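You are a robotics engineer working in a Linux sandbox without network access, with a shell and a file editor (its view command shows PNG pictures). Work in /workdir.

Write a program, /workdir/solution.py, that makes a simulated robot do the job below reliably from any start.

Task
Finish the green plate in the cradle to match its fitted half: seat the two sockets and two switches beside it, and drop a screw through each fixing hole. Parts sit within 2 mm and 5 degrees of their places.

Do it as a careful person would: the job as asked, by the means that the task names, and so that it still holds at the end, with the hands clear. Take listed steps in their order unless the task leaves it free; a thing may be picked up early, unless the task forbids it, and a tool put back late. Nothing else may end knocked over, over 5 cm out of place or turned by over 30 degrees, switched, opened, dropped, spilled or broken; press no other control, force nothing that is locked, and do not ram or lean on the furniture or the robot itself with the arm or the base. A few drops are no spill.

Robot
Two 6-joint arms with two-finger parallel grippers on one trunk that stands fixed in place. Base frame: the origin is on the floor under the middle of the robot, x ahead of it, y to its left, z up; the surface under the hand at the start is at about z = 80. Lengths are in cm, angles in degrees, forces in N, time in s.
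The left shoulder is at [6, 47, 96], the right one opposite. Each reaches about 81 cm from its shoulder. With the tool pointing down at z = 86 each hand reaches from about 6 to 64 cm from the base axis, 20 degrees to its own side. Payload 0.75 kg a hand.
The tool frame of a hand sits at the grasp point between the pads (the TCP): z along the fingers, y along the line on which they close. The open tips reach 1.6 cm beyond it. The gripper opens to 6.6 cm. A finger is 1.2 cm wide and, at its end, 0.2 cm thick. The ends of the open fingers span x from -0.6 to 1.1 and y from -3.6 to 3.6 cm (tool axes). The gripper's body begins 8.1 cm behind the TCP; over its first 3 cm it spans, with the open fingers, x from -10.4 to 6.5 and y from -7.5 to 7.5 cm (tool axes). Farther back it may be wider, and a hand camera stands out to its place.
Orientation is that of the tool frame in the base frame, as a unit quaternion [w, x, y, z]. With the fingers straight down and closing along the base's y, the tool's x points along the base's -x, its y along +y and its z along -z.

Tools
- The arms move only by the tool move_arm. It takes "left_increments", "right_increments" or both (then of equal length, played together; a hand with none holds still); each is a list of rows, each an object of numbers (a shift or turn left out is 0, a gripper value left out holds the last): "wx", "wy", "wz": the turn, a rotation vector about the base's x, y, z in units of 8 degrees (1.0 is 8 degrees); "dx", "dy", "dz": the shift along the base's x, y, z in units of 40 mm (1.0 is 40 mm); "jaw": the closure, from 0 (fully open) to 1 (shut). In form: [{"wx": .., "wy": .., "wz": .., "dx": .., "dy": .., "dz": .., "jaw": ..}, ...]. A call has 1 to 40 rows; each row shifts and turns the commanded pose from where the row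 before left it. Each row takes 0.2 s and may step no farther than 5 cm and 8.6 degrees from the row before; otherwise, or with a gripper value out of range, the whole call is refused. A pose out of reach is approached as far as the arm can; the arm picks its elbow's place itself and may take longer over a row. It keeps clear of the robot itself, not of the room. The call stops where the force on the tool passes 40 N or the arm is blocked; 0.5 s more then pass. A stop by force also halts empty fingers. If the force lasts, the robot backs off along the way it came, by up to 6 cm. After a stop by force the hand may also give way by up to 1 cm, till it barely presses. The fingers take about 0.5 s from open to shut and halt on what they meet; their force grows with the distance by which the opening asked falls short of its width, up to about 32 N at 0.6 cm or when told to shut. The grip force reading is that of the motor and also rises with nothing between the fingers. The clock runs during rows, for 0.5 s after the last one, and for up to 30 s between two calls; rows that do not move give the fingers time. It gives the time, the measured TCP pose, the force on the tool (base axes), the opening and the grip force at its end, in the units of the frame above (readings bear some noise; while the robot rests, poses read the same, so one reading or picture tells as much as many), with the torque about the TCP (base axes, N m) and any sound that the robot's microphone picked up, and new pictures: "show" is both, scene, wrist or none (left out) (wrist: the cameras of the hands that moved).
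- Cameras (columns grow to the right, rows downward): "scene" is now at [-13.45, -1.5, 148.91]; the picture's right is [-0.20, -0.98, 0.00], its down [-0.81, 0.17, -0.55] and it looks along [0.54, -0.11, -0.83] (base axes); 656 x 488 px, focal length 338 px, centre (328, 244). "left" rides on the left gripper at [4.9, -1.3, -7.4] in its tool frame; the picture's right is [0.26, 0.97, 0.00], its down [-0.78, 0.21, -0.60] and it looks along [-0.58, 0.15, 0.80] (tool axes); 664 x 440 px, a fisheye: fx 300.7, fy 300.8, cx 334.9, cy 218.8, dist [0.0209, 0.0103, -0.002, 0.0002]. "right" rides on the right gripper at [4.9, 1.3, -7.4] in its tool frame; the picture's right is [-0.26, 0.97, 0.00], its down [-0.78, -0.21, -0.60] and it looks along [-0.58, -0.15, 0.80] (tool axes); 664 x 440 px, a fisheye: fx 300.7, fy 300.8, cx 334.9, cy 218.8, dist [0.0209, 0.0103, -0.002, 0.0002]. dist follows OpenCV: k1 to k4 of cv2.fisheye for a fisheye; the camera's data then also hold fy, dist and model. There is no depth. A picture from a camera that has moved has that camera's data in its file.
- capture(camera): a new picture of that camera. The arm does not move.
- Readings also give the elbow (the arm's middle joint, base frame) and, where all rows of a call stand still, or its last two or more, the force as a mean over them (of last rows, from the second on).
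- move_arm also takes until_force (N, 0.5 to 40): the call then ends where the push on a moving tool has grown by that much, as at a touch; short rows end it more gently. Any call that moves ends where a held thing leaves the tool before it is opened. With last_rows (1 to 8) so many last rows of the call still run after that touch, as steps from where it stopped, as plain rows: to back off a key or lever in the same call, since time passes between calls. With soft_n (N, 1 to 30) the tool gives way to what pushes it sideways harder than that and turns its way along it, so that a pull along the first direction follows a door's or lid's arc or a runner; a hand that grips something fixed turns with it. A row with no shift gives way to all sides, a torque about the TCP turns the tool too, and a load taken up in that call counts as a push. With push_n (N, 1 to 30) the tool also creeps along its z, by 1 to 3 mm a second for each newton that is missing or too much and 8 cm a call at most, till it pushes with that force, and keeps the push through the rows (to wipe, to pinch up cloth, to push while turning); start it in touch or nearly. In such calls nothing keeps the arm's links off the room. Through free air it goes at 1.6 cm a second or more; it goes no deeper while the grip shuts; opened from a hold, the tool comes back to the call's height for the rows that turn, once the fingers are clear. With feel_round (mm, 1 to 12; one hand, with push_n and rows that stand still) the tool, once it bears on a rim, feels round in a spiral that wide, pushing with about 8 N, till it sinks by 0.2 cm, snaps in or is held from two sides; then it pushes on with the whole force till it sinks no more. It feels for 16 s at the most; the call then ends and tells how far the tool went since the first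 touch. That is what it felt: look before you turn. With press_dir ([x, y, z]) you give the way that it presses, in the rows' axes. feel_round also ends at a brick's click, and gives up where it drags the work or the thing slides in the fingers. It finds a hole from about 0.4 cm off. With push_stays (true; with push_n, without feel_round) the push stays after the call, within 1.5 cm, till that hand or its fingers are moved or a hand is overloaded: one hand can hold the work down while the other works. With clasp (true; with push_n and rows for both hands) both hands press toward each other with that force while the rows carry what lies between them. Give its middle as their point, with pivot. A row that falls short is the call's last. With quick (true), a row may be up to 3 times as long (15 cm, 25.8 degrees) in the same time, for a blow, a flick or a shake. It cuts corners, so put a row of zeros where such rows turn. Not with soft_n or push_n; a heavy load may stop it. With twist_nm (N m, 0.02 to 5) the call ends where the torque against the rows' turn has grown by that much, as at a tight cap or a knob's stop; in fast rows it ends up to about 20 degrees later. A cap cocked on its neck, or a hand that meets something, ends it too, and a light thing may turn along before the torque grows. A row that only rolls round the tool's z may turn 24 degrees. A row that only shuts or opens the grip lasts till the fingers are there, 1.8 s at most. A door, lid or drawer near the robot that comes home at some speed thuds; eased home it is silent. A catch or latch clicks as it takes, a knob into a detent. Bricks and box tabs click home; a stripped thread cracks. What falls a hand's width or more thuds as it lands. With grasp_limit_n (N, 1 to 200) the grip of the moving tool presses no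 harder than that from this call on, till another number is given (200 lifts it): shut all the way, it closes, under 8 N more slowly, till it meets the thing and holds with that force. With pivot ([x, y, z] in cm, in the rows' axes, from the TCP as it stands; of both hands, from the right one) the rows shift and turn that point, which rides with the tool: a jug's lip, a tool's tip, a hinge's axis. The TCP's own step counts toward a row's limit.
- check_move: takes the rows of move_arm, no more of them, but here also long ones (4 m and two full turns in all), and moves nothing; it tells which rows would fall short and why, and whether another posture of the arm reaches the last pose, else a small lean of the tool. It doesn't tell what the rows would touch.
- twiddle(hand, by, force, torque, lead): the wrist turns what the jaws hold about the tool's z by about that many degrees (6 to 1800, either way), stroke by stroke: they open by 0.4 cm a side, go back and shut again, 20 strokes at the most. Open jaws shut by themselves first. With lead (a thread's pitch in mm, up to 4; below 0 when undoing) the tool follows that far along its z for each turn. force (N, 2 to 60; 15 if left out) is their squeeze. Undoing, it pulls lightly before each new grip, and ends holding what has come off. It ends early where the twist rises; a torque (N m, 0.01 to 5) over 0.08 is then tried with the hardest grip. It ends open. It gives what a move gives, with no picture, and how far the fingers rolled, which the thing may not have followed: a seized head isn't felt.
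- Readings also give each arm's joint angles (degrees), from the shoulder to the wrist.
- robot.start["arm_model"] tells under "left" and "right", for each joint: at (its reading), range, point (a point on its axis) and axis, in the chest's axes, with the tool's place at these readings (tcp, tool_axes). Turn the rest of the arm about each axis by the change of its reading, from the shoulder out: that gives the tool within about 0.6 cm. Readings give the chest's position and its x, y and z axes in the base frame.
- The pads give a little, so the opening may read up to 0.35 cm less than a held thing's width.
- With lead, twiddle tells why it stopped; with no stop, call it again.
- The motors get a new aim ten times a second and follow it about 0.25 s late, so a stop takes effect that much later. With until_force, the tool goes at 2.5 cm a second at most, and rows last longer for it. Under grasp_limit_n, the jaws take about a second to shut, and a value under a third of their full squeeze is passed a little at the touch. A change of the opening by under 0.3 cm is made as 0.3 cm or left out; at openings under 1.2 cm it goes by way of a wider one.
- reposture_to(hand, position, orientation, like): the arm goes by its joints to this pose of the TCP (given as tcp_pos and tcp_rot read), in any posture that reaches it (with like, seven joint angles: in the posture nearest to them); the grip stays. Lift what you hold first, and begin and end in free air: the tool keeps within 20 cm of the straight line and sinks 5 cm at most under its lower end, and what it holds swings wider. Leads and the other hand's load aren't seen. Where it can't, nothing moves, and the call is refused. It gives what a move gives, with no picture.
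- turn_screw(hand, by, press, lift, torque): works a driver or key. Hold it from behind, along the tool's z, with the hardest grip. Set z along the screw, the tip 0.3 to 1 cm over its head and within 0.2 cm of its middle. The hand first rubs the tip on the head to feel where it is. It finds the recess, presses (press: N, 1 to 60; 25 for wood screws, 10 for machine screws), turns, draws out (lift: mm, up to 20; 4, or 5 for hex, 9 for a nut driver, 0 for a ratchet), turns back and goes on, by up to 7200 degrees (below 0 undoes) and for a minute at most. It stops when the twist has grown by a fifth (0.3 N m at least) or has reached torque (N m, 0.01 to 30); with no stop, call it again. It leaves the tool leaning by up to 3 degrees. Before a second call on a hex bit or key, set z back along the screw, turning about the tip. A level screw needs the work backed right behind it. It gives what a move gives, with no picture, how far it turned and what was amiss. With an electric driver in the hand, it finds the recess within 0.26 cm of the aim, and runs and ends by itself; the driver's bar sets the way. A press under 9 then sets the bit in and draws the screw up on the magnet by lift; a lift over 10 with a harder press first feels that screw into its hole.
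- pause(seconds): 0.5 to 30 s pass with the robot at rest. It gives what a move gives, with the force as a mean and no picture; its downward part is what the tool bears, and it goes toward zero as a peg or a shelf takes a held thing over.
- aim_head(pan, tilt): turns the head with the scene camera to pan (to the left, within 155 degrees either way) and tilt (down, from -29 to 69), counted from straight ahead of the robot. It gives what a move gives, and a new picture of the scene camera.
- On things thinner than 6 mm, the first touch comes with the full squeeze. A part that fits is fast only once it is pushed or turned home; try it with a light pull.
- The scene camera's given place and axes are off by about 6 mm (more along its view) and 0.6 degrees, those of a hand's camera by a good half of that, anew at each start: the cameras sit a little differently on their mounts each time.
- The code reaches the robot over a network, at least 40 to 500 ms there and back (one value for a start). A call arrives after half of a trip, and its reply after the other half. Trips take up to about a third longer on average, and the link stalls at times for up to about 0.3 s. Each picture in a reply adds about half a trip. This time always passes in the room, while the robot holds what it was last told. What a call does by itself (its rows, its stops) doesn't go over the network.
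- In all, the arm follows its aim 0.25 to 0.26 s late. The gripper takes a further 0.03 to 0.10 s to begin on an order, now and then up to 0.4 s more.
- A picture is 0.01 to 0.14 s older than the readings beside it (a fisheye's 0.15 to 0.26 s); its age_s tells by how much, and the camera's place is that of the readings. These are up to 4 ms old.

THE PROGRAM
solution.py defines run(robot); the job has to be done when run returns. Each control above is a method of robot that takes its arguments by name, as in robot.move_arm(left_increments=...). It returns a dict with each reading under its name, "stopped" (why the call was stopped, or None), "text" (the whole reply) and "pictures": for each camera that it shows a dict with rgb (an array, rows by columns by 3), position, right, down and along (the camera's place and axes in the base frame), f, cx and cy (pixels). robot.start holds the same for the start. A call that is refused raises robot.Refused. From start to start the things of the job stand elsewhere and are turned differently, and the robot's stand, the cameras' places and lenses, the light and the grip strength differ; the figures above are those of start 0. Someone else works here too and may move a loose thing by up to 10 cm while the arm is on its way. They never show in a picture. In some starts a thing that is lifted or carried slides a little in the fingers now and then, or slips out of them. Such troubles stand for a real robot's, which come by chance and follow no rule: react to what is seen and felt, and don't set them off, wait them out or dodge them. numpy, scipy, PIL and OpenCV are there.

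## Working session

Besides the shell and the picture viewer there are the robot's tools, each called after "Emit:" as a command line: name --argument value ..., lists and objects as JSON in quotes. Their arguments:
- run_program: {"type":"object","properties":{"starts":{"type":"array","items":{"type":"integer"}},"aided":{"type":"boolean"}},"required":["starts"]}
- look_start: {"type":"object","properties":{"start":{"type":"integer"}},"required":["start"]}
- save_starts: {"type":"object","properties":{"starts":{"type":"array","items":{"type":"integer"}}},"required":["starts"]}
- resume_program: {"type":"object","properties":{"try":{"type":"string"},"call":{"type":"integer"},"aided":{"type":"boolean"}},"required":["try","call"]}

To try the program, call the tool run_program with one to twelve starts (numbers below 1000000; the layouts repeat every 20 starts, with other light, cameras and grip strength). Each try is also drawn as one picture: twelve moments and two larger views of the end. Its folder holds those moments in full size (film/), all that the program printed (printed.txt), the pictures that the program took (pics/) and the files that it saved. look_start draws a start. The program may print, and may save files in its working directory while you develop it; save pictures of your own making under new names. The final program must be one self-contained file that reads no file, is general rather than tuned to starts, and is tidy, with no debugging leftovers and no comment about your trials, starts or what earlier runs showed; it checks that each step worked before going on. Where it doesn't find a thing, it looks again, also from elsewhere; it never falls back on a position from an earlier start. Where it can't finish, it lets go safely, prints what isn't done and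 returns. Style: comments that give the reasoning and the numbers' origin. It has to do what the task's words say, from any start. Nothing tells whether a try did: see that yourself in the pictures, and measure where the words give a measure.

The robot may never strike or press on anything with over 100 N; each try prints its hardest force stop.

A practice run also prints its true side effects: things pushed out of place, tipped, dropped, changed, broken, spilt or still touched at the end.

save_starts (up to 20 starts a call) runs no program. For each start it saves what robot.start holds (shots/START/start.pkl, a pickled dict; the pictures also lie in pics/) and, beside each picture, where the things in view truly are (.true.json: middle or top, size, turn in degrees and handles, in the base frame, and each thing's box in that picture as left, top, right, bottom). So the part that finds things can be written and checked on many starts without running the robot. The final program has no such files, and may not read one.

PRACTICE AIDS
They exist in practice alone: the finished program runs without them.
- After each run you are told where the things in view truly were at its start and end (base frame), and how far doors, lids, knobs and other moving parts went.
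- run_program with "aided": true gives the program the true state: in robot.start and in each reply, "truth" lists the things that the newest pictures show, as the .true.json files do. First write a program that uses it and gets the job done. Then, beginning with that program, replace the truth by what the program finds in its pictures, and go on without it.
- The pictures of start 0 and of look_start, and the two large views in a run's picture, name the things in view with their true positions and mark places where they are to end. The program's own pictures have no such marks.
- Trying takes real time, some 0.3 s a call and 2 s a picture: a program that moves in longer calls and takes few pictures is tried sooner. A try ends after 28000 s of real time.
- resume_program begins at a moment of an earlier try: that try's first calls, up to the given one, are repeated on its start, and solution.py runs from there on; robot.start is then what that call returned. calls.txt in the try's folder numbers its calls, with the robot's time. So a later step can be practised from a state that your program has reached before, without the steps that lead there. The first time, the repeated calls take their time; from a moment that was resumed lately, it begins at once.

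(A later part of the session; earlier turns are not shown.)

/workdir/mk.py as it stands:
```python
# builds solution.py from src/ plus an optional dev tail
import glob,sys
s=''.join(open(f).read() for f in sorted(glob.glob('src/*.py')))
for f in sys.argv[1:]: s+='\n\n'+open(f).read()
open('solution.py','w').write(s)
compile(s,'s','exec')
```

```bash
cd /workdir && cat src/a_head.py src/b_geom.py src/c_cloth.py src/d_edges.py
```

```text
import copy
import itertools
from functools import cached_property

import cv2
import numpy as np
from scipy.spatial.transform import Rotation

# Lengths are in cm. A pose is a 4 x 4 matrix. "World" is the base frame as the
# cameras see it; the arms' readings lie up to 1 cm and 6 degrees off it.
TABLE = 80.0
X, Y, Z = np.eye(3)


# ---------------------------------------------------------------- geometry

def unit(v):
    return v / np.linalg.norm(v, axis=-1, keepdims=True)


def turn(axis, degrees):
    return cv2.Rodrigues(np.radians(degrees) * unit(np.array(axis, float)))[0]


def rotvec(R):
    return Rotation.from_matrix(R).as_rotvec()


def angle(a, b):
    """Degrees between two directions."""
    return np.degrees(np.arccos(np.clip(unit(a) @ unit(b), -1, 1)))


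def pose(R=None, p=(0, 0, 0)):
    T = np.eye(4)
    if R is not None:
        T[:3, :3] = R
    T[:3, 3] = p
    return T


def inv(T):
    return pose(T[:3, :3].T, -T[:3, :3].T @ T[:3, 3])


def apply(T, points):
    return np.asarray(points) @ T[:3, :3].T + T[:3, 3]


def shifted(T, by):
    return pose(T[:3, :3], T[:3, 3] + by)


def nudged(T, d):
    """T shifted by d[:3] and turned about its own origin by the rotation vector d[3:]."""
    return pose(cv2.Rodrigues(np.array(d[3:6], float))[0] @ T[:3, :3], T[:3, 3] + d[:3])


def between(A, B):
    """The six numbers d with nudged(A, d) = B."""
    return np.r_[B[:3, 3] - A[:3, 3], rotvec(B[:3, :3] @ A[:3, :3].T)]


def yaw_of(T):
    return np.degrees(np.arctan2(T[1, 0], T[0, 0]))


def circle(radius, count=12):
    return np.array([turn(Z, 360 * k / count) @ X * radius for k in range(count)])


def motion_matrix(arms):
    """How points at these arms from a pose's origin move with nudged(): n x 3 x 6."""
    J = np.zeros((len(arms), 3, 6))
    J[:, :, :3] = np.eye(3)
    for k, axis in enumerate(np.eye(3)):
        J[:, :, 3 + k] = np.cross(axis, arms)
    return J


# ---------------------------------------------------------------- pictures

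def blur(image, sigma):
    return cv2.GaussianBlur(image, (0, 0), sigma)


def ramp(x, zero, one):
    return np.clip((x - zero) / (one - zero), 0, 1)


def disc(radius):
    return cv2.getStructuringElement(cv2.MORPH_ELLIPSE, (2 * radius + 1,) * 2)


def grown(mask, radius):
    return cv2.dilate(mask.astype(np.uint8), disc(radius)) > 0


def sample(image, uv):
    """The image's values at the pixels uv (n x 2 or n x m x 2), 0 outside it."""
    uv = np.asarray(uv, np.float32)
    if uv.ndim == 2:
        return sample(image, uv[None])[0]
    return cv2.remap(image, uv, None, cv2.INTER_LINEAR, borderValue=0)


def peaks(scores, least, apart):
    """Row and column of the highest places of a map, best first, at least so far apart."""
    scores, found = np.array(scores, np.float32), []
    while scores.max() > least:
        v, u = np.unravel_index(np.argmax(scores), scores.shape)
        found.append((v, u))
        cv2.circle(scores, (int(u), int(v)), apart, float(least) - 1, -1)
    return found


class Lens:
    """Pixels to directions in the camera's frame and back, pinhole or OpenCV fisheye."""

    def __init__(self, picture):
        self.f = np.array([picture["f"], picture.get("fy", picture["f"])])
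        self.centre = np.array([picture["cx"], picture["cy"]])
        self.theta = np.linspace(0, 1.5, 3000)
        if picture.get("model") == "fisheye":
            self.radius = self.theta * np.polyval([*picture["dist"][::-1], 1], self.theta ** 2)
        else:
            self.radius = np.tan(self.theta)
        rows, columns = picture["rgb"].shape[:2]
        self.pixels = np.dstack(np.meshgrid(np.arange(columns), np.arange(rows))).astype(float)
        self.all_rays = self.rays(self.pixels)

    def rays(self, uv):
        xy = (np.asarray(uv, float) - self.centre) / self.f
        r = np.hypot(xy[..., 0], xy[..., 1]) + 1e-12
        theta = np.interp(r, self.radius, self.theta)
        return np.concatenate([xy * (np.sin(theta) / r)[..., None], np.cos(theta)[..., None]], -1)

    def project(self, points):
        r = np.hypot(points[..., 0], points[..., 1]) + 1e-12
        radius = np.interp(np.arctan2(r, points[..., 2]), self.theta, self.radius)
        return points[..., :2] * (radius / r)[..., None] * self.f + self.centre


class View:
    """A picture and the pose T of its camera in the world."""

    def __init__(self, picture, lens):
        self.lens = lens
        self.rgb = np.asarray(picture["rgb"], np.float32)
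        axes = np.array([picture["right"], picture["down"], picture["along"]], float).T
        self.read = pose(Rotation.from_matrix(axes).as_matrix(), picture["position"])
        self.T = self.read.copy()
        self.free = np.ones(self.rgb.shape[:2], np.float32)       # 0 where the hand hides the scene

    @property
    def high(self):
        return np.maximum.reduce(cv2.split(self.rgb))

    @property
    def low(self):
        return np.minimum.reduce(cv2.split(self.rgb))

    @property
    def green(self):
        r, g, b = cv2.split(self.rgb)
        return g - np.maximum(r, b)

    @cached_property
    def leafy(self):
        """The pixels with the plate's hue, which glare leaves when it takes the colour's strength.
        Its blue is as far under its green as its red is; the teal stripes' only a third as far."""
        r, g, b = cv2.split(self.rgb)
        return (self.green > 0.05 * g + 3) & (g - b > 0.6 * (g - r))

    @cached_property
    def white(self):
        """How like the parts' faces each pixel is, 0 to 1: nearly colourless and bright beside the
        cloth round it. That has a saturation of about 0.6, and half of that under glare."""
        def of_cloth(image, usual):
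            return (blur(image * self.magenta, 20) + 0.01 * usual) / (blur(np.float32(self.magenta), 20) + 0.01)
        saturation = 1 - self.low / (self.high + 1)
        relative = saturation / np.minimum(of_cloth(saturation, 0.6), 0.56)
        return ramp(relative, 0.62, 0.32) * ramp(self.low / of_cloth(self.high, self.level), 0.65, 0.98)

    @property
    def pale(self):
        """The same for a part in any light and from any side: colourless, but not black like
        the arms, nor greenish like the teal stripes under glare."""
        greener = (self.rgb[..., 1] - self.rgb[..., 0]) / (self.high + 1)
        return ramp(self.low / (self.high + 1), 0.62, 0.8) * ramp(self.high / self.level, 0.25, 0.4) * ramp(greener, 0.16, 0.08)

    @cached_property
    def pits(self):
        """Dark spots up to 25 pixels across: the share of the light that they lack."""
        low = blur(self.low, 1.0)
        around = cv2.morphologyEx(low, cv2.MORPH_CLOSE, disc(12))
        return (around - low) / (around + 20)

    @cached_property
    def steel(self):
        """How like a screw each pixel is, 0 to 1. Steel's weakest colour is over 0.85 of its
        strongest, the cloth's under 0.7, but for teal under glare and the grey seam where it meets magenta."""
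        r, g, b = cv2.split(blur(self.rgb, 0.6))
        high, low = np.maximum.reduce([r, g, b]) + 3, np.minimum.reduce([r, g, b])
        redder = (r - g) / high
        seam = np.minimum(-cv2.erode(redder, disc(2)), cv2.dilate(redder, disc(2)))
        return ramp(low / high, 0.66, 0.84) * ramp(seam, 0.2, 0.08) * ramp(redder, -0.15, -0.05)

    @cached_property
    def gleam(self):
        """How like a lying screw's lit back each pixel is, 0 to 1: a pale line up to 10 pixels wide
        whose weakest colour outshines that of its ground. A thin teal stripe is greener."""
        r, g, b = cv2.split(blur(self.rgb, 0.6))
        high, low = np.maximum.reduce([r, g, b]) + 3, np.minimum.reduce([r, g, b])
        ridge = cv2.morphologyEx(low, cv2.MORPH_TOPHAT, disc(5)) / (low + 20)
        return ramp(ridge, 0.05, 0.22) * ramp(low / high, 0.52, 0.7) * ramp((g - r) / high, 0.15, 0.05)

    @cached_property
    def magenta(self):
        """The pixels with the cloth's ground colour."""
        r, g, b = cv2.split(blur(self.rgb, 0.7))
        total = r + g + b + 20
        return (r - g > 0.06 * total) & (b - g > 0.025 * total) & (r > 40)

    @cached_property
    def level(self):
        """The cloth's brightness, as the measure of the exposure."""
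        return np.median(self.high[self.magenta]) if self.magenta.any() else 200.0

    @property
    def eye(self):
        return self.T[:3, 3]

    def project(self, points):
        return self.lens.project(apply(inv(self.T), points))

    def rays(self, uv):
        return self.lens.rays(uv) @ self.T[:3, :3].T

    def meet(self, rays, z):
        """Where world rays from the camera meet the level z; far off if they miss it."""
        return self.eye + rays * ((z - self.eye[2]) / np.minimum(rays[..., 2:], -1e-3))

    def on_level(self, uv, z):
        return self.meet(self.rays(uv), z)

    def ground(self, step=1):
        """The table point behind every step-th pixel."""
        return self.meet(self.lens.all_rays[::step, ::step] @ self.T[:3, :3].T, TABLE)

    def gain(self, points):
        """Pixels moved per cm that each point moves in the world: n x 2 x 3."""
        uv = self.project(points)
        return np.stack([(self.project(points + 0.01 * a) - uv) / 0.01 for a in np.eye(3)], -1)


# ---------------------------------------------------------------- the cloth as a map

def cloth_pattern(view):
    """A picture's stripe pattern and where it shows cloth.

    The pattern is a ratio of colours, so shadows and exposure drop out; all stripes come
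    out higher than the magenta ground. Cloth is what is coloured, not dark like the
    fingers, not green like the plate, and near some magenta.
    """
    r, g, b = cv2.split(blur(view.rgb, 0.7))
    total = r + g + b + 20
    high, low = np.maximum.reduce([r, g, b]), np.minimum.reduce([r, g, b])
    other = (high < 0.33 * view.level) | (high - low < 0.15 * high) | (g - np.maximum(r, b) > 0.13 * total)
    other = cv2.morphologyEx(other.astype(np.uint8), cv2.MORPH_OPEN, disc(2))
    near = cv2.distanceTransform((~view.magenta).astype(np.uint8), cv2.DIST_L2, 3) < 14
    return (0.7 * g - r) / total, (near & ~grown(other, 4)).astype(np.float32)


def search_blocks(a, a_ok, b, b_ok, size, reach):
    """Where blocks of a lie in b, by correlation: their centres and their shifts."""
    def detail(image, ok):
        return (image - blur(image * ok, 8) / (blur(ok, 8) + 1e-3)) * ok
    a, b = detail(a, a_ok), np.pad(detail(b, b_ok), reach)
    centres, shifts = [], []
    for v in range(0, a.shape[0] - size + 1, size // 2):
        for u in range(0, a.shape[1] - size + 1, size // 2):
            block = np.s_[v:v + size, u:u + size]
            if a_ok[block].mean() < 0.6 or b_ok[block].mean() < 0.4 or a[block].std() < 0.012:
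                continue
            score = cv2.matchTemplate(b[v:v + size + 2 * reach, u:u + size + 2 * reach],
                                      a[block], cv2.TM_CCOEFF_NORMED)
            _, best, _, at = cv2.minMaxLoc(score)
            if best > 0.6:
                centres.append((u + size / 2, v + size / 2))
                shifts.append(np.subtract(at, reach))
    return np.reshape(centres, (-1, 2)).astype(float), np.reshape(shifts, (-1, 2)).astype(float)


def flow_blocks(a, b, ok, size, sigma):
    """The same for shifts of about a pixel, from the gradients. Each block has its own
    gain and offset, and comes with a 2 x 2 weight, as a stripe tells little along itself."""
    cover = blur(ok, sigma)
    a, b = blur(a * ok, sigma) / (cover + 1e-4), blur(b * ok, sigma) / (cover + 1e-4)
    rows, columns = a.shape[0] // size, a.shape[1] // size

    def blocks(image):
        image = image[:rows * size, :columns * size].reshape(rows, size, columns, size)
        return image.transpose(0, 2, 1, 3).reshape(rows * columns, -1)
    w = blocks((cover > 0.9).astype(np.float32))
    keep = w.mean(1) > 0.4
    w = w[keep]
    count = w.sum(1)
    layers = [a, b, cv2.Scharr(b, -1, 1, 0) / 32, cv2.Scharr(b, -1, 0, 1) / 32]
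    layers = np.stack([blocks(layer)[keep] for layer in layers], 1)
    layers = (layers - (layers * w[:, None]).sum(2, keepdims=True) / count[:, None, None]) * w[:, None]
    M = (layers @ layers.transpose(0, 2, 1)).astype(float) / count[:, None, None]
    x = np.linalg.solve(M[:, 1:, 1:] + 1e-7 * np.eye(3), M[:, 1:, :1])[..., 0]
    left = M[:, 0, 0] - (x * M[:, 1:, 0]).sum(1)
    good = (x[:, 0] > 0.25) & (x[:, 0] < 4) & (left < 0.2 * M[:, 0, 0]) & (M[:, 0, 0] > 0.012 ** 2)
    x, M, left = x[good], M[good], left[good]
    weight = M[:, 2:, 2:] * (x[:, 0] ** 2 / (left + 0.01 * M[:, 0, 0]))[:, None, None] * 4
    v, u = np.divmod(np.flatnonzero(keep)[good], columns)
    return np.c_[u, v] * size + (size - 1) / 2, x[:, 1:] / x[:, :1], weight


def softened(errors, weights, scale):
    """Weights lowered for matches that lie far off (Cauchy), and the matches' misfits."""
    misfit = np.einsum("ni,nij,nj->n", errors, weights, errors)
    return weights / (1 + misfit / scale ** 2)[:, None, None], misfit


def resect(view, uv, points, weights, guess, scales):
    """Moves the view's camera till the world points fall on their pixels. The guess
    holds it loosely (1 cm, 3 degrees) where the points leave it free."""
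    prior = np.diag([1, 1, 1, 400, 400, 400.0])
    for scale in scales:
        errors = uv - view.project(points)
        J = -view.gain(points) @ motion_matrix(points - view.eye)
        W, misfit = softened(errors, weights, scale)
        JW = J.transpose(0, 2, 1) @ W
        H = (JW @ J).sum(0) + prior
        pull = (JW @ errors[..., None]).sum(0)[:, 0] + prior @ between(view.T, guess)
        view.T = nudged(view.T, np.linalg.solve(H, pull))
    return misfit


class Cloth:
    """A map of the tablecloth, made anew in each run from the hands' own pictures.

    Matching a picture with it gives the camera's true pose, which the readings do not.
    """
    CELL = 0.06                      # about a pixel of the survey pictures
    CORNER = np.array([10.0, -85.0])  # covers all that the two hands reach
    SHAPE = (2400, 1150)

    def __init__(self, views=()):
        self.middles = []                    # the table points that its pictures were aimed at
        self.sum = np.zeros(self.SHAPE, np.float32)
        self.weight = np.zeros(self.SHAPE, np.float32)
        for view in views:
            self.add(view)

    def add(self, view):
        """Blends a picture in; near, steep views count most, and the rims fade out."""
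        self.middles.append(view.on_level([view.lens.centre * (1, 0.5)], TABLE)[0])
        reach = 1.5 * (view.eye[2] - TABLE)
        low = np.maximum((view.eye[:2] - reach - self.CORNER) / self.CELL, 0).astype(int)
        high = np.minimum((view.eye[:2] + reach - self.CORNER) / self.CELL, self.SHAPE[::-1]).astype(int)
        xy = np.dstack(np.meshgrid(*map(np.arange, low, high))) * self.CELL + self.CORNER
        points = np.dstack([xy, np.full(xy.shape[:2], TABLE)])
        uv = view.project(points)
        inside = np.pad(view.is_cloth[1:-1, 1:-1].astype(np.uint8), 1)
        fade = np.minimum(cv2.distanceTransform(inside, cv2.DIST_L2, 3) / 15, 1) ** 2
        distance = np.linalg.norm(points - view.eye, axis=-1)
        height = view.eye[2] - TABLE
        weight = sample(fade, uv) * (20 * height / distance ** 2) ** 4
        weight *= np.clip((1.8 - distance / height) / 0.2, 0, 1)
        window = np.s_[low[1]:high[1], low[0]:high[0]]
        self.sum[window] += weight * sample(view.pattern, uv)
        self.weight[window] += weight

    def inland(self, points):
        """How far inside the magenta part of the map these points lie; below 0 outside it."""
        magenta = cv2.erode(np.uint8(self.sum < -0.3 * self.weight), disc(2))
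        hull = cv2.convexHull(cv2.findNonZero(magenta))
        return [self.CELL * cv2.pointPolygonTest(hull, tuple((p[:2] - self.CORNER) / self.CELL), True) for p in points]

    def expected(self, view, step):
        """The map as this view should see it, and where that is known."""
        ground = view.ground(step)
        at = (ground[..., :2] - self.CORNER) / self.CELL
        weight = sample(self.weight, at)
        steep = np.linalg.norm(ground - view.eye, axis=-1) < 3.5 * (view.eye[2] - TABLE)
        return sample(self.sum, at) / (weight + 1e-9), ((weight > 1e-3) & steep).astype(np.float32)

    def locate(self, view, reach, needed):
        """Corrects view.T, which may be `reach` pixels off. Tells whether that is sure."""
        guess = view.T
        half, half_ok = blur(view.pattern, 0.8)[::2, ::2], view.is_cloth[::2, ::2]
        for pixels in ([reach // 2] if reach > 12 else []) + [6]:
            at, shift = search_blocks(half, half_ok, *self.expected(view, 2), 32, pixels)
            if len(at) < 6:
                view.T = guess
                return False
            uv, points = 2 * at, view.on_level(2 * (at + shift), TABLE)
            agree = self.consensus(view, uv, points)
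            resect(view, uv[agree], points[agree], np.tile(np.eye(2) / 9, (agree.sum(), 1, 1)), guess, (9, 2, 1))
        for step, size, sigma in ((2, 16, 1.5), (2, 16, 0.8), (1, 28, 1.3)):
            seen, known = self.expected(view, step)
            a, ok = (half, half_ok) if step == 2 else (view.pattern, view.is_cloth)
            at, shift, weights = flow_blocks(a, seen, ok * known, size, sigma)
            if len(at) < 10:
                view.T = guess
                return False
            points = view.on_level(step * (at + shift), TABLE)
            misfit = resect(view, step * at, points, weights / step ** 2, guess, (4, 2, 1.5))
        view.blocks, view.share = int((misfit < 4).sum()), (misfit < 4).mean()  #DEV
        if (misfit < 4).sum() < max(10, needed * len(misfit)):
            view.T = guess
            return False
        return True

    @staticmethod
    def consensus(view, uv, points):
        """The largest set of matches that one small move of the camera explains (RANSAC)."""
        errors = uv - view.project(points)
        J = -view.gain(points) @ motion_matrix(points - view.eye)
        picks = np.random.default_rng(0).integers(len(uv), size=(400, 3))
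        A, e = J[picks].reshape(-1, 6, 6), errors[picks].reshape(-1, 6, 1)
        At = A.transpose(0, 2, 1)
        moves = np.linalg.solve(At @ A + 4 * np.diag([1, 1, 1, 400, 400, 400]), At @ e)[..., 0]
        off = np.linalg.norm(np.einsum("nij,mj->mni", J, moves) - errors, axis=-1)
        return off[np.argmin(np.minimum(off, 6).sum(1))] < 6


def adjust(views):
    """Fits the pictures to each other (bundle adjustment), which takes out
    the drift and slant that adding them one by one leaves."""
    for sigma in (1.5, 0.8):
        pairs = []
        for i, a in enumerate(views):
            ground = a.ground(2)
            half = blur(a.pattern, 0.8)[::2, ::2]
            for j, b in enumerate(views):
                if i == j or np.linalg.norm(a.eye - b.eye) > 32:
                    continue
                uv = b.project(ground)
                ok = a.is_cloth[::2, ::2] * (sample(b.is_cloth, uv) > 0.99)
                for view in (a, b):
                    ok = ok * (np.linalg.norm(ground - view.eye, axis=-1) < 2 * (view.eye[2] - TABLE))
                at, shift, weights = flow_blocks(half, sample(blur(b.pattern, 0.8), uv), ok, 16, sigma)
                if len(at) > 5:
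                    pairs.append((i, j, 2 * at, b.project(a.on_level(2 * (at + shift), TABLE)), weights / 4))
        for scale in (4, 2, 1.5, 1.5):
            H, pull = np.zeros((6 * len(views),) * 2), np.zeros(6 * len(views))
            for i, view in enumerate(views):
                own = np.arange(6 * i, 6 * i + 6)
                H[own, own] = [1, 1, 1, 100, 100, 100]
                pull[own] = H[own, own] * between(view.T, view.read)
            for i, j, uv, uv_other, weights in pairs:
                a, b = views[i], views[j]
                points = b.on_level(uv_other, TABLE)
                errors, gain, ray = uv - a.project(points), a.gain(points), points - b.eye
                slide = np.eye(3) - (ray / ray[:, 2:])[:, :, None] * Z
                J = np.concatenate([-gain @ motion_matrix(points - a.eye),
                                    gain @ slide @ motion_matrix(ray)], 2)
                JW = J.transpose(0, 2, 1) @ softened(errors, weights, scale)[0]
                both = np.r_[6 * i:6 * i + 6, 6 * j:6 * j + 6]
                H[np.ix_(both, both)] += (JW @ J).sum(0)
                pull[both] += (JW @ errors[..., None]).sum(0)[:, 0]
            for view, move in zip(views, np.linalg.solve(H, pull).reshape(-1, 6)):
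                view.T = nudged(view.T, move)


# ---------------------------------------------------------------- fitting outlines
# An outline is an array n x 3 x 3: for each of n points its place, its tangent and
# the direction in which the picture gets darker across it.

def segment(a, b, darker, spacing, trim=0.0):
    a, b = np.array(a, float), np.array(b, float)
    length, along = np.linalg.norm(b - a), unit(b - a)
    steps = np.linspace(trim, length - trim, max(2, int(length / spacing)))
    return np.array([[a + s * along, along, darker] for s in steps])


def rectangle(centre, length, width, spacing, trim, sign=1):
    """A level rectangle, bright inside (sign 1) or dark inside (sign -1)."""
    x, y = X * length / 2, Y * width / 2
    return np.concatenate([segment(centre + u - v, centre + u + v, sign * unit(u), spacing, trim)
                           for u, v in ((x, y), (-x, y), (y, x), (-y, x))])


def hole(centre, diameter, count=12):
    return np.array([[centre + out * diameter / 2, np.cross(Z, out), -out] for out in circle(1, count)])


def placed(T, outline):
    outline = outline @ T[:3, :3].T
    outline[:, 0] += T[:3, 3]
    return outline


def find_edges(view, image, outline, reach, contrast, free=None):
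    """Seeks each point's edge within `reach` pixels across it.

    Gives the edge's pixel, the direction of the search, whether the point could be seen
    (`free` marks such pixels) and whether an edge was there.
    """
    points = outline[:, 0]
    uv = view.project(points)
    along = unit(view.project(points + 0.01 * outline[:, 1]) - uv + 1e-12)
    across = np.c_[-along[:, 1], along[:, 0]]
    across *= np.sign(((view.project(points + 0.01 * outline[:, 2]) - uv) * across).sum(1))[:, None]
    steps = np.arange(-reach - 1, reach + 1.01, 0.5)
    lines = uv[:, None] + steps[None, :, None] * across[:, None]
    profile = sample(image, lines)
    fall = (profile[:, :-4] + profile[:, 1:-3] - profile[:, 3:-1] - profile[:, 4:]) / 3
    steps = steps[2:-2]
    free = np.ones(image.shape, np.float32) if free is None else free
    clear = sample(free, lines)[:, 2:-2] > 0.99
    best = np.argmax(fall * clear * (1 - 0.3 * (steps / reach) ** 2), 1)
    k, rows = np.clip(best, 1, len(steps) - 2), np.arange(len(uv))
    a, b, c = fall[rows, k - 1], fall[rows, k], fall[rows, k + 1]
    offset = steps[k] + 0.25 * np.clip((c - a) / np.maximum(2 * b - a - c, 1e-9), -1, 1)
    seen = clear[:, len(steps) // 2]
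    found = seen & (best == k) & (b > contrast) & clear[rows, k - 1] & clear[rows, k + 1]
    return uv + offset[:, None] * across, across, seen, found


def fit_outlines(T, sightings, prior, reaches, guess=None):
    """Moves the pose T till its outlines lie on the pictures' edges.

    sightings(T) lists (view, image, outline, contrast, free). `prior` is the 6 x 6 weight
    that ties T to the guess. Gives the pose, the share of the visible points that lie
    within a pixel of an edge, and the number of those.
    """
    guess = T if guess is None else guess
    for reach in reaches:
        matches, visible = [], 0
        for view, image, outline, contrast, free in sightings(T):
            uv, across, seen, found = find_edges(view, image, placed(T, outline), reach, contrast, free)
            matches.append((view, outline[found, 0], uv[found], across[found]))
            visible += seen.sum()
        for scale in (reach / 2, reach / 4, reach / 6):
            errors, J = [], []
            for view, model, uv, across in matches:
                points = apply(T, model)
                errors.append(((uv - view.project(points)) * across).sum(1))
                J.append((across[:, None] @ view.gain(points) @ motion_matrix(points - T[:3, 3]))[:, 0])
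            errors, J = np.concatenate(errors), np.concatenate(J)
            JW = J.T / (1 + (errors / max(scale, 0.5)) ** 2)
            T = nudged(T, np.linalg.solve(JW @ J + prior, JW @ errors + prior @ between(T, guess)))
    on_edge = int((np.abs(errors) < 1).sum())
    return T, on_edge / max(visible, 1), on_edge


def stiffness(shift, degrees):
    """The prior of a pose that is known to these amounts (each one number or three)."""
    return np.diag(np.r_[np.ones(3) * shift, np.radians(np.ones(3) * degrees)] ** -2.0)
```

```bash
cd /workdir && python3 mk.py dev/rec.py dev/t_full.py && cat src/e_models.py src/g_chain.py
```

```text
# ---------------------------------------------------------------- the things' shapes
# All sizes are measured on the things, in close pictures. The plate's frame lies in the
# middle of its top, x across it and y toward the fitted half. A part's frame lies in the
# middle of its face, x along it; seated, its axes are the plate's.

PLATE_TOP = TABLE + 2.85
PLATE_SIZE = (7.8, 30.3)
SLOTS = [("socket", -2.33), ("switch", -5.85), ("switch", -8.11), ("socket", -11.63)]
CUT_OUT = {"socket": (3.574, 3.27), "switch": (3.574, 1.275)}
PART_LENGTH = 5.6
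PART_WIDTH = {"socket": 4.5, "switch": 2.2}
PART_TOP = TABLE + 2.05          # a loose part stands on its terminals
FLANGE = 0.5
FACE = PLATE_TOP + FLANGE        # of a seated part
FIXING = 2.3                     # the fixing holes lie this far from a part's middle
SOCKET_HOLES = [(1.154, 0, 0.71), (-0.197, 0.922, 0.46), (-0.197, -0.922, 0.46),
                (-1.098, 0.84, 0.46), (-1.098, -0.84, 0.46)]     # x, y, diameter; earth first
# Boxes, as two opposite corners. The cradle is a board with a U-shaped support at each end.
CRADLE = np.array([[-4.8, -16.4, -2.85], [4.8, 16.4, 0.15]])
CRADLE_PIECES = np.array([[[-4.8, -16.4, -2.85], [4.8, 16.4, -2.2]], [[-3.9, -16.4, -2.85], [3.9, 16.4, 0]],
                          [[-4.8, -16.4, -2.85], [4.8, -12.8, 0.15]], [[-4.8, 12.8, -2.85], [4.8, 16.4, 0.15]]])
ROW = np.array([[-2.8, -13.9, 0], [2.8, 13.9, FLANGE]])          # round the seated parts
BLOCK = np.array([[-2.8, -5.6, -1.4], [2.8, 5.6, 0]])            # the wooden block with holes for screws
BLOCK_TOP = TABLE + 1.4


def finger_outline(opening, eye):
    """The fingers' sharp edges that stand against the background, in the hand frame."""
    pieces = []
    for s in (1, -1):
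        def inner(d):
            return np.array([-0.49 - 0.359 * d, s * (opening / 2 + 0.102 * d), -d])

        def outer(d):
            return np.array([0.49 + 0.198 * d, s * (opening / 2 + 0.206 + 0.448 * d), -d])
        pieces.append(segment(outer(0.2), outer(2.3), -s * Y, 0.08))
        if opening > 2 and s * eye[1] < opening / 2 - 0.5:
            pieces.append(segment(inner(0), inner(0) + 0.98 * X, -Z, 0.05, 0.12))
            pieces.append(segment(inner(0.3), inner(3.5), s * Y, 0.1))
    return np.concatenate(pieces)


def hull_mask(lens, corners):
    """The pixels that a convex body covers, given its corners in the camera's frame."""
    flat = corners[:, :2] / np.maximum(corners[:, 2:], 0.05)
    ring = cv2.convexHull(np.float32(flat))[:, 0]
    ring = unit(np.c_[ring, np.ones(len(ring))])
    rim = np.concatenate([np.linspace(a, b, 12) for a, b in zip(ring, np.roll(ring, -1, 0))])
    return cv2.fillPoly(np.zeros(lens.pixels.shape[:2], np.uint8), [np.int32(lens.project(rim).round())], 1) > 0


def finger_mask(lens, mount, opening):
    """The pixels that the fingers cover: each is a wedge on a block."""
    mask = False
    for s in (1, -1):
        wedge = [(x, y, -d) for d in (0, 7.2) for x in (-0.49 - 0.359 * d, 0.49 + 0.198 * d)
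                 for y in (0.102 * d, 0.206 + 0.448 * d)]
        block = [(x, y, -d) for x in (-1.8, 1.8) for y, d in ((0.6, 7.9), (1.6, 4.5), (3.5, 5.0), (4.0, 7.9))]
        for body in (wedge, block):
            mask = mask | hull_mask(lens, apply(inv(mount), (np.array(body) + opening / 2 * Y) * [1, s, 1]))
    return mask


def fit_mount(mount, views):
    """The camera's pose in the hand frame, from how the fingers show at several openings."""
    frames = []
    for view in views:
        frame = copy.copy(view)
        frame.T = np.eye(4)
        frames.append((frame, 60 * np.log(view.high + 20)))

    def sightings(T):
        return [(frame, image, finger_outline(frame.opening, inv(T)[:3, 3]), 12, None) for frame, image in frames]
    T, share, _ = fit_outlines(inv(mount), sightings, stiffness(0.5, 0.1), (24, 16, 8, 4, 2))
    print("mount", share, between(mount, inv(T)).round(3))  #DEV
    return inv(T) if share > 0.5 else mount


def plate_sightings(view, T, empty):
    """The plate's rim, and the cut-outs and holes of the slots that are still empty."""
    rim = rectangle(np.zeros(3), *PLATE_SIZE, 0.25, 1.0)
    found = [(view, view.green, rim, 10, view.free)]
    for kind, y in empty:
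        inner = [rectangle(y * Y, *CUT_OUT[kind], 0.15, 0.2, -1)] + [hole((x, y, 0), 0.39, 8) for x in (FIXING, -FIXING)]
        found.append((view, view.rgb[..., 1], np.concatenate(inner), 10, view.free))
    return found


def part_holes(kind):
    return [(FIXING, 0, 0.32), (-FIXING, 0, 0.32)] + SOCKET_HOLES * (kind == "socket")


def darkness(view, points):
    """How much darker than its surroundings the picture is at each point: near 1 in a hole."""
    return sample(view.pits, view.project(points))


def holes_show(view, kind, T):
    """The mean darkness where a part at T has its holes: about 0.6 if they are there, under 0.1 if 2 mm off."""
    return darkness(view, apply(T, np.multiply(part_holes(kind), (1, 1, 0)))).mean()


def part_sightings(view, T, kind):
    """A part's holes and the rim of its face. The rim is rounded, so the edge that shows
    moves round it with the line of sight; a side that faces the camera ends in a second edge."""
    eye, bevel = apply(inv(T), view.eye), 0.08
    half = np.array([PART_LENGTH, PART_WIDTH[kind], 0]) / 2
    face = [hole((x, y, 0), size) for x, y, size in part_holes(kind)]
    sides = []
    for out in (X, -X, Y, -Y):
        along = np.cross(Z, out)
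        centre = out * (half - bevel) - bevel * Z
        grazed = unit(np.cross(along, eye - centre))
        top = centre + bevel * (grazed if grazed[2] > 0 else unit(out - grazed[2] * Z))
        face.append(segment(top - along * half, top + along * half, out, 0.15, 0.25))
        if grazed[2] < -0.3:
            bottom = centre - (FLANGE - 2 * bevel) * Z + bevel * grazed
            sides.append(segment(bottom - along * half, bottom + along * half, grazed, 0.3, 0.25))
    found = [(view, view.low, np.concatenate(face), 10, view.free)]
    return found + [(view, 100 * view.low / (view.high + 10), outline, 8, view.free) for outline in sides]


def fit_part(view, kind, T, prior, reaches=(8, 4, 2, 2)):
    return fit_outlines(T, lambda T: part_sightings(view, T, kind), prior, reaches)


def fit_seated(view, kind, seat):
    """The same for a part that lies in its slot, where it has about 1 mm of play."""
    return fit_part(view, kind, seat, stiffness((0.1, 0.1, 0.001), (0.01, 0.01, 1)), (5, 3, 2))


def part_pieces(kind):
    """The boxes of a part's flange, and of its body from the terminals to the rocker."""
    flange, body = np.array([PART_LENGTH, PART_WIDTH[kind]]) / 2, np.array(CUT_OUT[kind]) / 2 - 0.1
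    return np.array([[[*-flange, -FLANGE], [*flange, 0]], [[*-body, TABLE - PART_TOP], [*body, 0.35 * (kind == "switch")]]])


def grid_points(centre, half, cell, z):
    """A level grid of world points; its columns run along x and its rows along y."""
    steps = np.arange(-round(half / cell), round(half / cell) + 1) * cell
    x, y = np.meshgrid(centre[0] + steps, centre[1] + steps)
    return np.dstack([x, y, np.full(x.shape, z)])


def within(points, centre, length, width):
    return (np.abs(points[..., :2] - centre[:2]) < (length / 2, width / 2)).all(-1)


def laid_out(views, layers, points):
    """The pictures' layers at these world points, as a mean in which near views count most."""
    total, weight = 0, 1e-9
    for view in views:
        uv = view.project(points)
        seen = (sample(view.free, uv) * (((points - view.eye) / 20) ** 2).sum(-1) ** -2)[..., None]
        total = total + seen * np.dstack([sample(np.float32(layer), uv) for layer in layers(view)])
        weight = weight + seen
    return np.float32(total / weight)


def find_shape(views, layers, stencil, size, centre, reach, z, yaws, cell, least):
    """Lays the pictures' layers out on the level z and slides and turns a stencil over them.
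    Gives the matches that score at least so much of 1, best first, as (score, pose)."""
    points = grid_points(centre, reach + size, cell, z)
    image = laid_out(views, layers, points)
    best, best_yaw = -np.inf, 0
    for yaw in yaws:
        weights = np.float32(np.dstack(stencil(grid_points((0, 0), size, cell, 0) @ turn(Z, yaw))))
        scores = cv2.matchTemplate(image, weights, cv2.TM_CCORR) / weights.clip(0).sum()
        best, best_yaw = np.maximum(best, scores), np.where(scores > best, yaw, best_yaw)
    rim = len(weights) // 2
    return [(best[v, u], pose(turn(Z, best_yaw[v, u]), points[v + rim, u + rim]))
            for v, u in peaks(best, least, int(0.6 * rim))]


def find_plate(views, centre, reach, yaws, cell, least, empty=SLOTS):
    """The green plate, told from other green things by its size and its white half.
    It scores 0.7 to 0.9, less under glare, and they score under 0.5."""
    def layers(view):
        return view.leafy, view.white * ~view.leafy

    def stencil(points):
        plate, fitted = within(points, 0 * Y, *PLATE_SIZE), within(points, 7 * Y, PART_LENGTH, 13.8)
        cut = np.any([within(points, y * Y, *CUT_OUT[kind]) for kind, y in SLOTS], 0)
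        for kind, y in set(SLOTS) - set(empty):
            fitted |= within(points, y * Y, PART_LENGTH, PART_WIDTH[kind])
        around = within(points, 0 * Y, *np.add(PLATE_SIZE, 3))
        green = plate & ~fitted & ~cut
        return green - 0.5 * (around & ~green), fitted - 0.5 * (plate & ~fitted)
    found = find_shape(views, layers, stencil, 17, centre, reach, PLATE_TOP, yaws, cell, least)
    print("plate", [(round(s, 2), T[:2, 3]) for s, T in found])  #DEV
    return found[0][1] if found else None


def find_block(views, plate):
    """The wooden block that holds screws: a brown patch of its size with cloth all round."""
    def layers(view):
        r, g, b = cv2.split(blur(view.rgb, 0.7))
        return (r > 1.1 * g) & (r < 1.9 * g) & (g > 1.1 * b), view.magenta

    def stencil(points):
        top, around = (within(points, 0 * Y, *(2 * BLOCK[1, :2] + rim)) for rim in (0, 2))
        return top - 0.5 * (around & ~top), -1.0 * top
    found = find_shape(views, layers, stencil, 7, apply(plate, -28 * Y), 14, BLOCK_TOP,
                       yaw_of(plate) + np.arange(-90, 90, 6), 0.2, 0.55)
    if not found:
        return None
    rim = rectangle(-0.04 * Z, *(2 * BLOCK[1, :2] - 0.04), 0.2, 0.5)          # its edges are rounded
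    T, share, _ = fit_outlines(found[0][1], lambda T: [(view, view.rgb[..., 1], rim, 8, view.free) for view in views],
                               stiffness((1, 1, 1e-4), (1e-3, 1e-3, 5)), (8, 4, 2))
    print("block", round(found[0][0], 2), (inv(plate) @ T)[:2, 3], round(share, 2))  #DEV
    return T if share > 0.3 else found[0][1]


def box_corners(T, box):
    return apply(T, [(x, y, z) for x in box[:, 0] for y in box[:, 1] for z in box[:, 2]])


def box_distance(points, T, box):
    local = apply(inv(T), points)
    return np.linalg.norm(local - np.clip(local, *box), axis=-1)


def hand_points(opening):
    """Points on the fingers and on the front of the gripper's body, in the hand frame."""
    fingers = [(x, s * (opening / 2 + y), -d) for s in (1, -1) for d in (0, 0.5, 1, 1.5, 2.2, 3, 4, 5)
               for x in (-0.49 - 0.359 * d, 0, 0.49 + 0.198 * d) for y in (0.102 * d, 0.206 + 0.448 * d)]
    body = [(x, y, -9.65) for x in np.linspace(-10.7, 6.3, 9) for y in np.linspace(-7.5, 7.5, 9)]
    return np.array(fingers), np.array(body)


# ---------------------------------------------------------------- the arms

def aimed(yaw, tilt=0.0):
    """The hand's axes. At 0, 0 the fingers point down and close along y, with the camera on
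    the near side. A tilt turns them about that closing line; above 0 the camera rises."""
    return turn(Z, yaw) @ turn(Y, tilt) @ np.diag([-1.0, 1, -1])


def bearing(v):
    return np.degrees(np.arctan2(v[1], v[0]))


class Chain:
    """An arm's kinematics, from the joints to the hand frame: the tool's axes, with the
    origin midway between the ends of the fingertips."""
    USED = [0, 1, 3, 4, 5, 6]                     # the model's third joint is a blank
    TIPS = pose(None, (0.27, 0, 1.55))            # the hand frame in the tool frame

    def __init__(self, start, side):
        model = start["arm_model"][side]
        chest = pose(np.array(start["chest axes"]).T, start["chest position"])
        self.rest = np.radians(np.array(model["at"])[self.USED])
        self.low, self.high = np.radians(np.array(model["range"])[self.USED]).T
        self.points = apply(chest, np.array(model["point"])[self.USED])
        self.axes = unit(np.array(model["axis"])[self.USED] @ chest[:3, :3].T)
        axes = Rotation.from_matrix(np.array(model["tool_axes"]).T).as_matrix()
        self.hand = chest @ pose(axes, model["tcp"]) @ self.TIPS
        self.shoulder = self.points[1]

    def links(self, q):
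        """The hand's pose, and a point and the direction of each joint's axis."""
        T, points, axes = np.eye(4), [], []
        for point, axis, change in zip(self.points, self.axes, q - self.rest):
            points.append(T[:3, :3] @ point + T[:3, 3])
            axes.append(T[:3, :3] @ axis)
            R = cv2.Rodrigues(axis * change)[0]
            T = T @ pose(R, point - R @ point)
        return T @ self.hand, np.array(points), np.array(axes)

    def forward(self, q):
        return self.links(q)[0]

    def jacobian(self, q):
        T, points, axes = self.links(q)
        return T, np.vstack([np.cross(axes, T[:3, 3] - points).T, axes.T])

    def loads(self, q):
        """Gravity's torque on each joint, with upper arm, forearm and hand weighing 1 each."""
        T, points, axes = self.links(q)
        load = np.zeros(6)
        for a, b, borne in ((points[1], points[2], 2), (points[2], points[4], 3), (points[4], T[:3, 3], 6)):
            load[:borne] += (np.cross((a + b) / 2 - points[:borne], -Z) * axes[:borne]).sum(1)
        return load

    def seed(self, goal):
        """The usual elbow-up posture, with the waist and the last joint turned to the goal."""
        q = np.radians([0.0, 15, 95, 0, 70, 0])
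        for k in (0, 5):
            T, points, axes = self.links(q)
            a, b = (M[:3, 1] if k else M[:3, 3] - points[0] for M in (T, goal))
            q[k] = np.radians((bearing(b) - bearing(a) + 180) % 360 - 180) * np.sign(axes[k, 2])
        return np.clip(q, self.low, self.high)

    def inverse(self, goal, q):
        """The joints near q that give this hand pose, or None."""
        weight = np.array([1, 1, 1, 20, 20, 20.0])
        for _ in range(25):
            T, J = self.jacobian(q)
            error, J = between(T, goal) * weight, J * weight[:, None]
            if np.abs(error).max() < 1e-3:
                return q
            step = np.linalg.solve(J.T @ J + 0.2 * np.eye(6), J.T @ error)
            q = np.clip(q + step * min(1, 0.4 / np.abs(step).max()), self.low, self.high)
        return None
```

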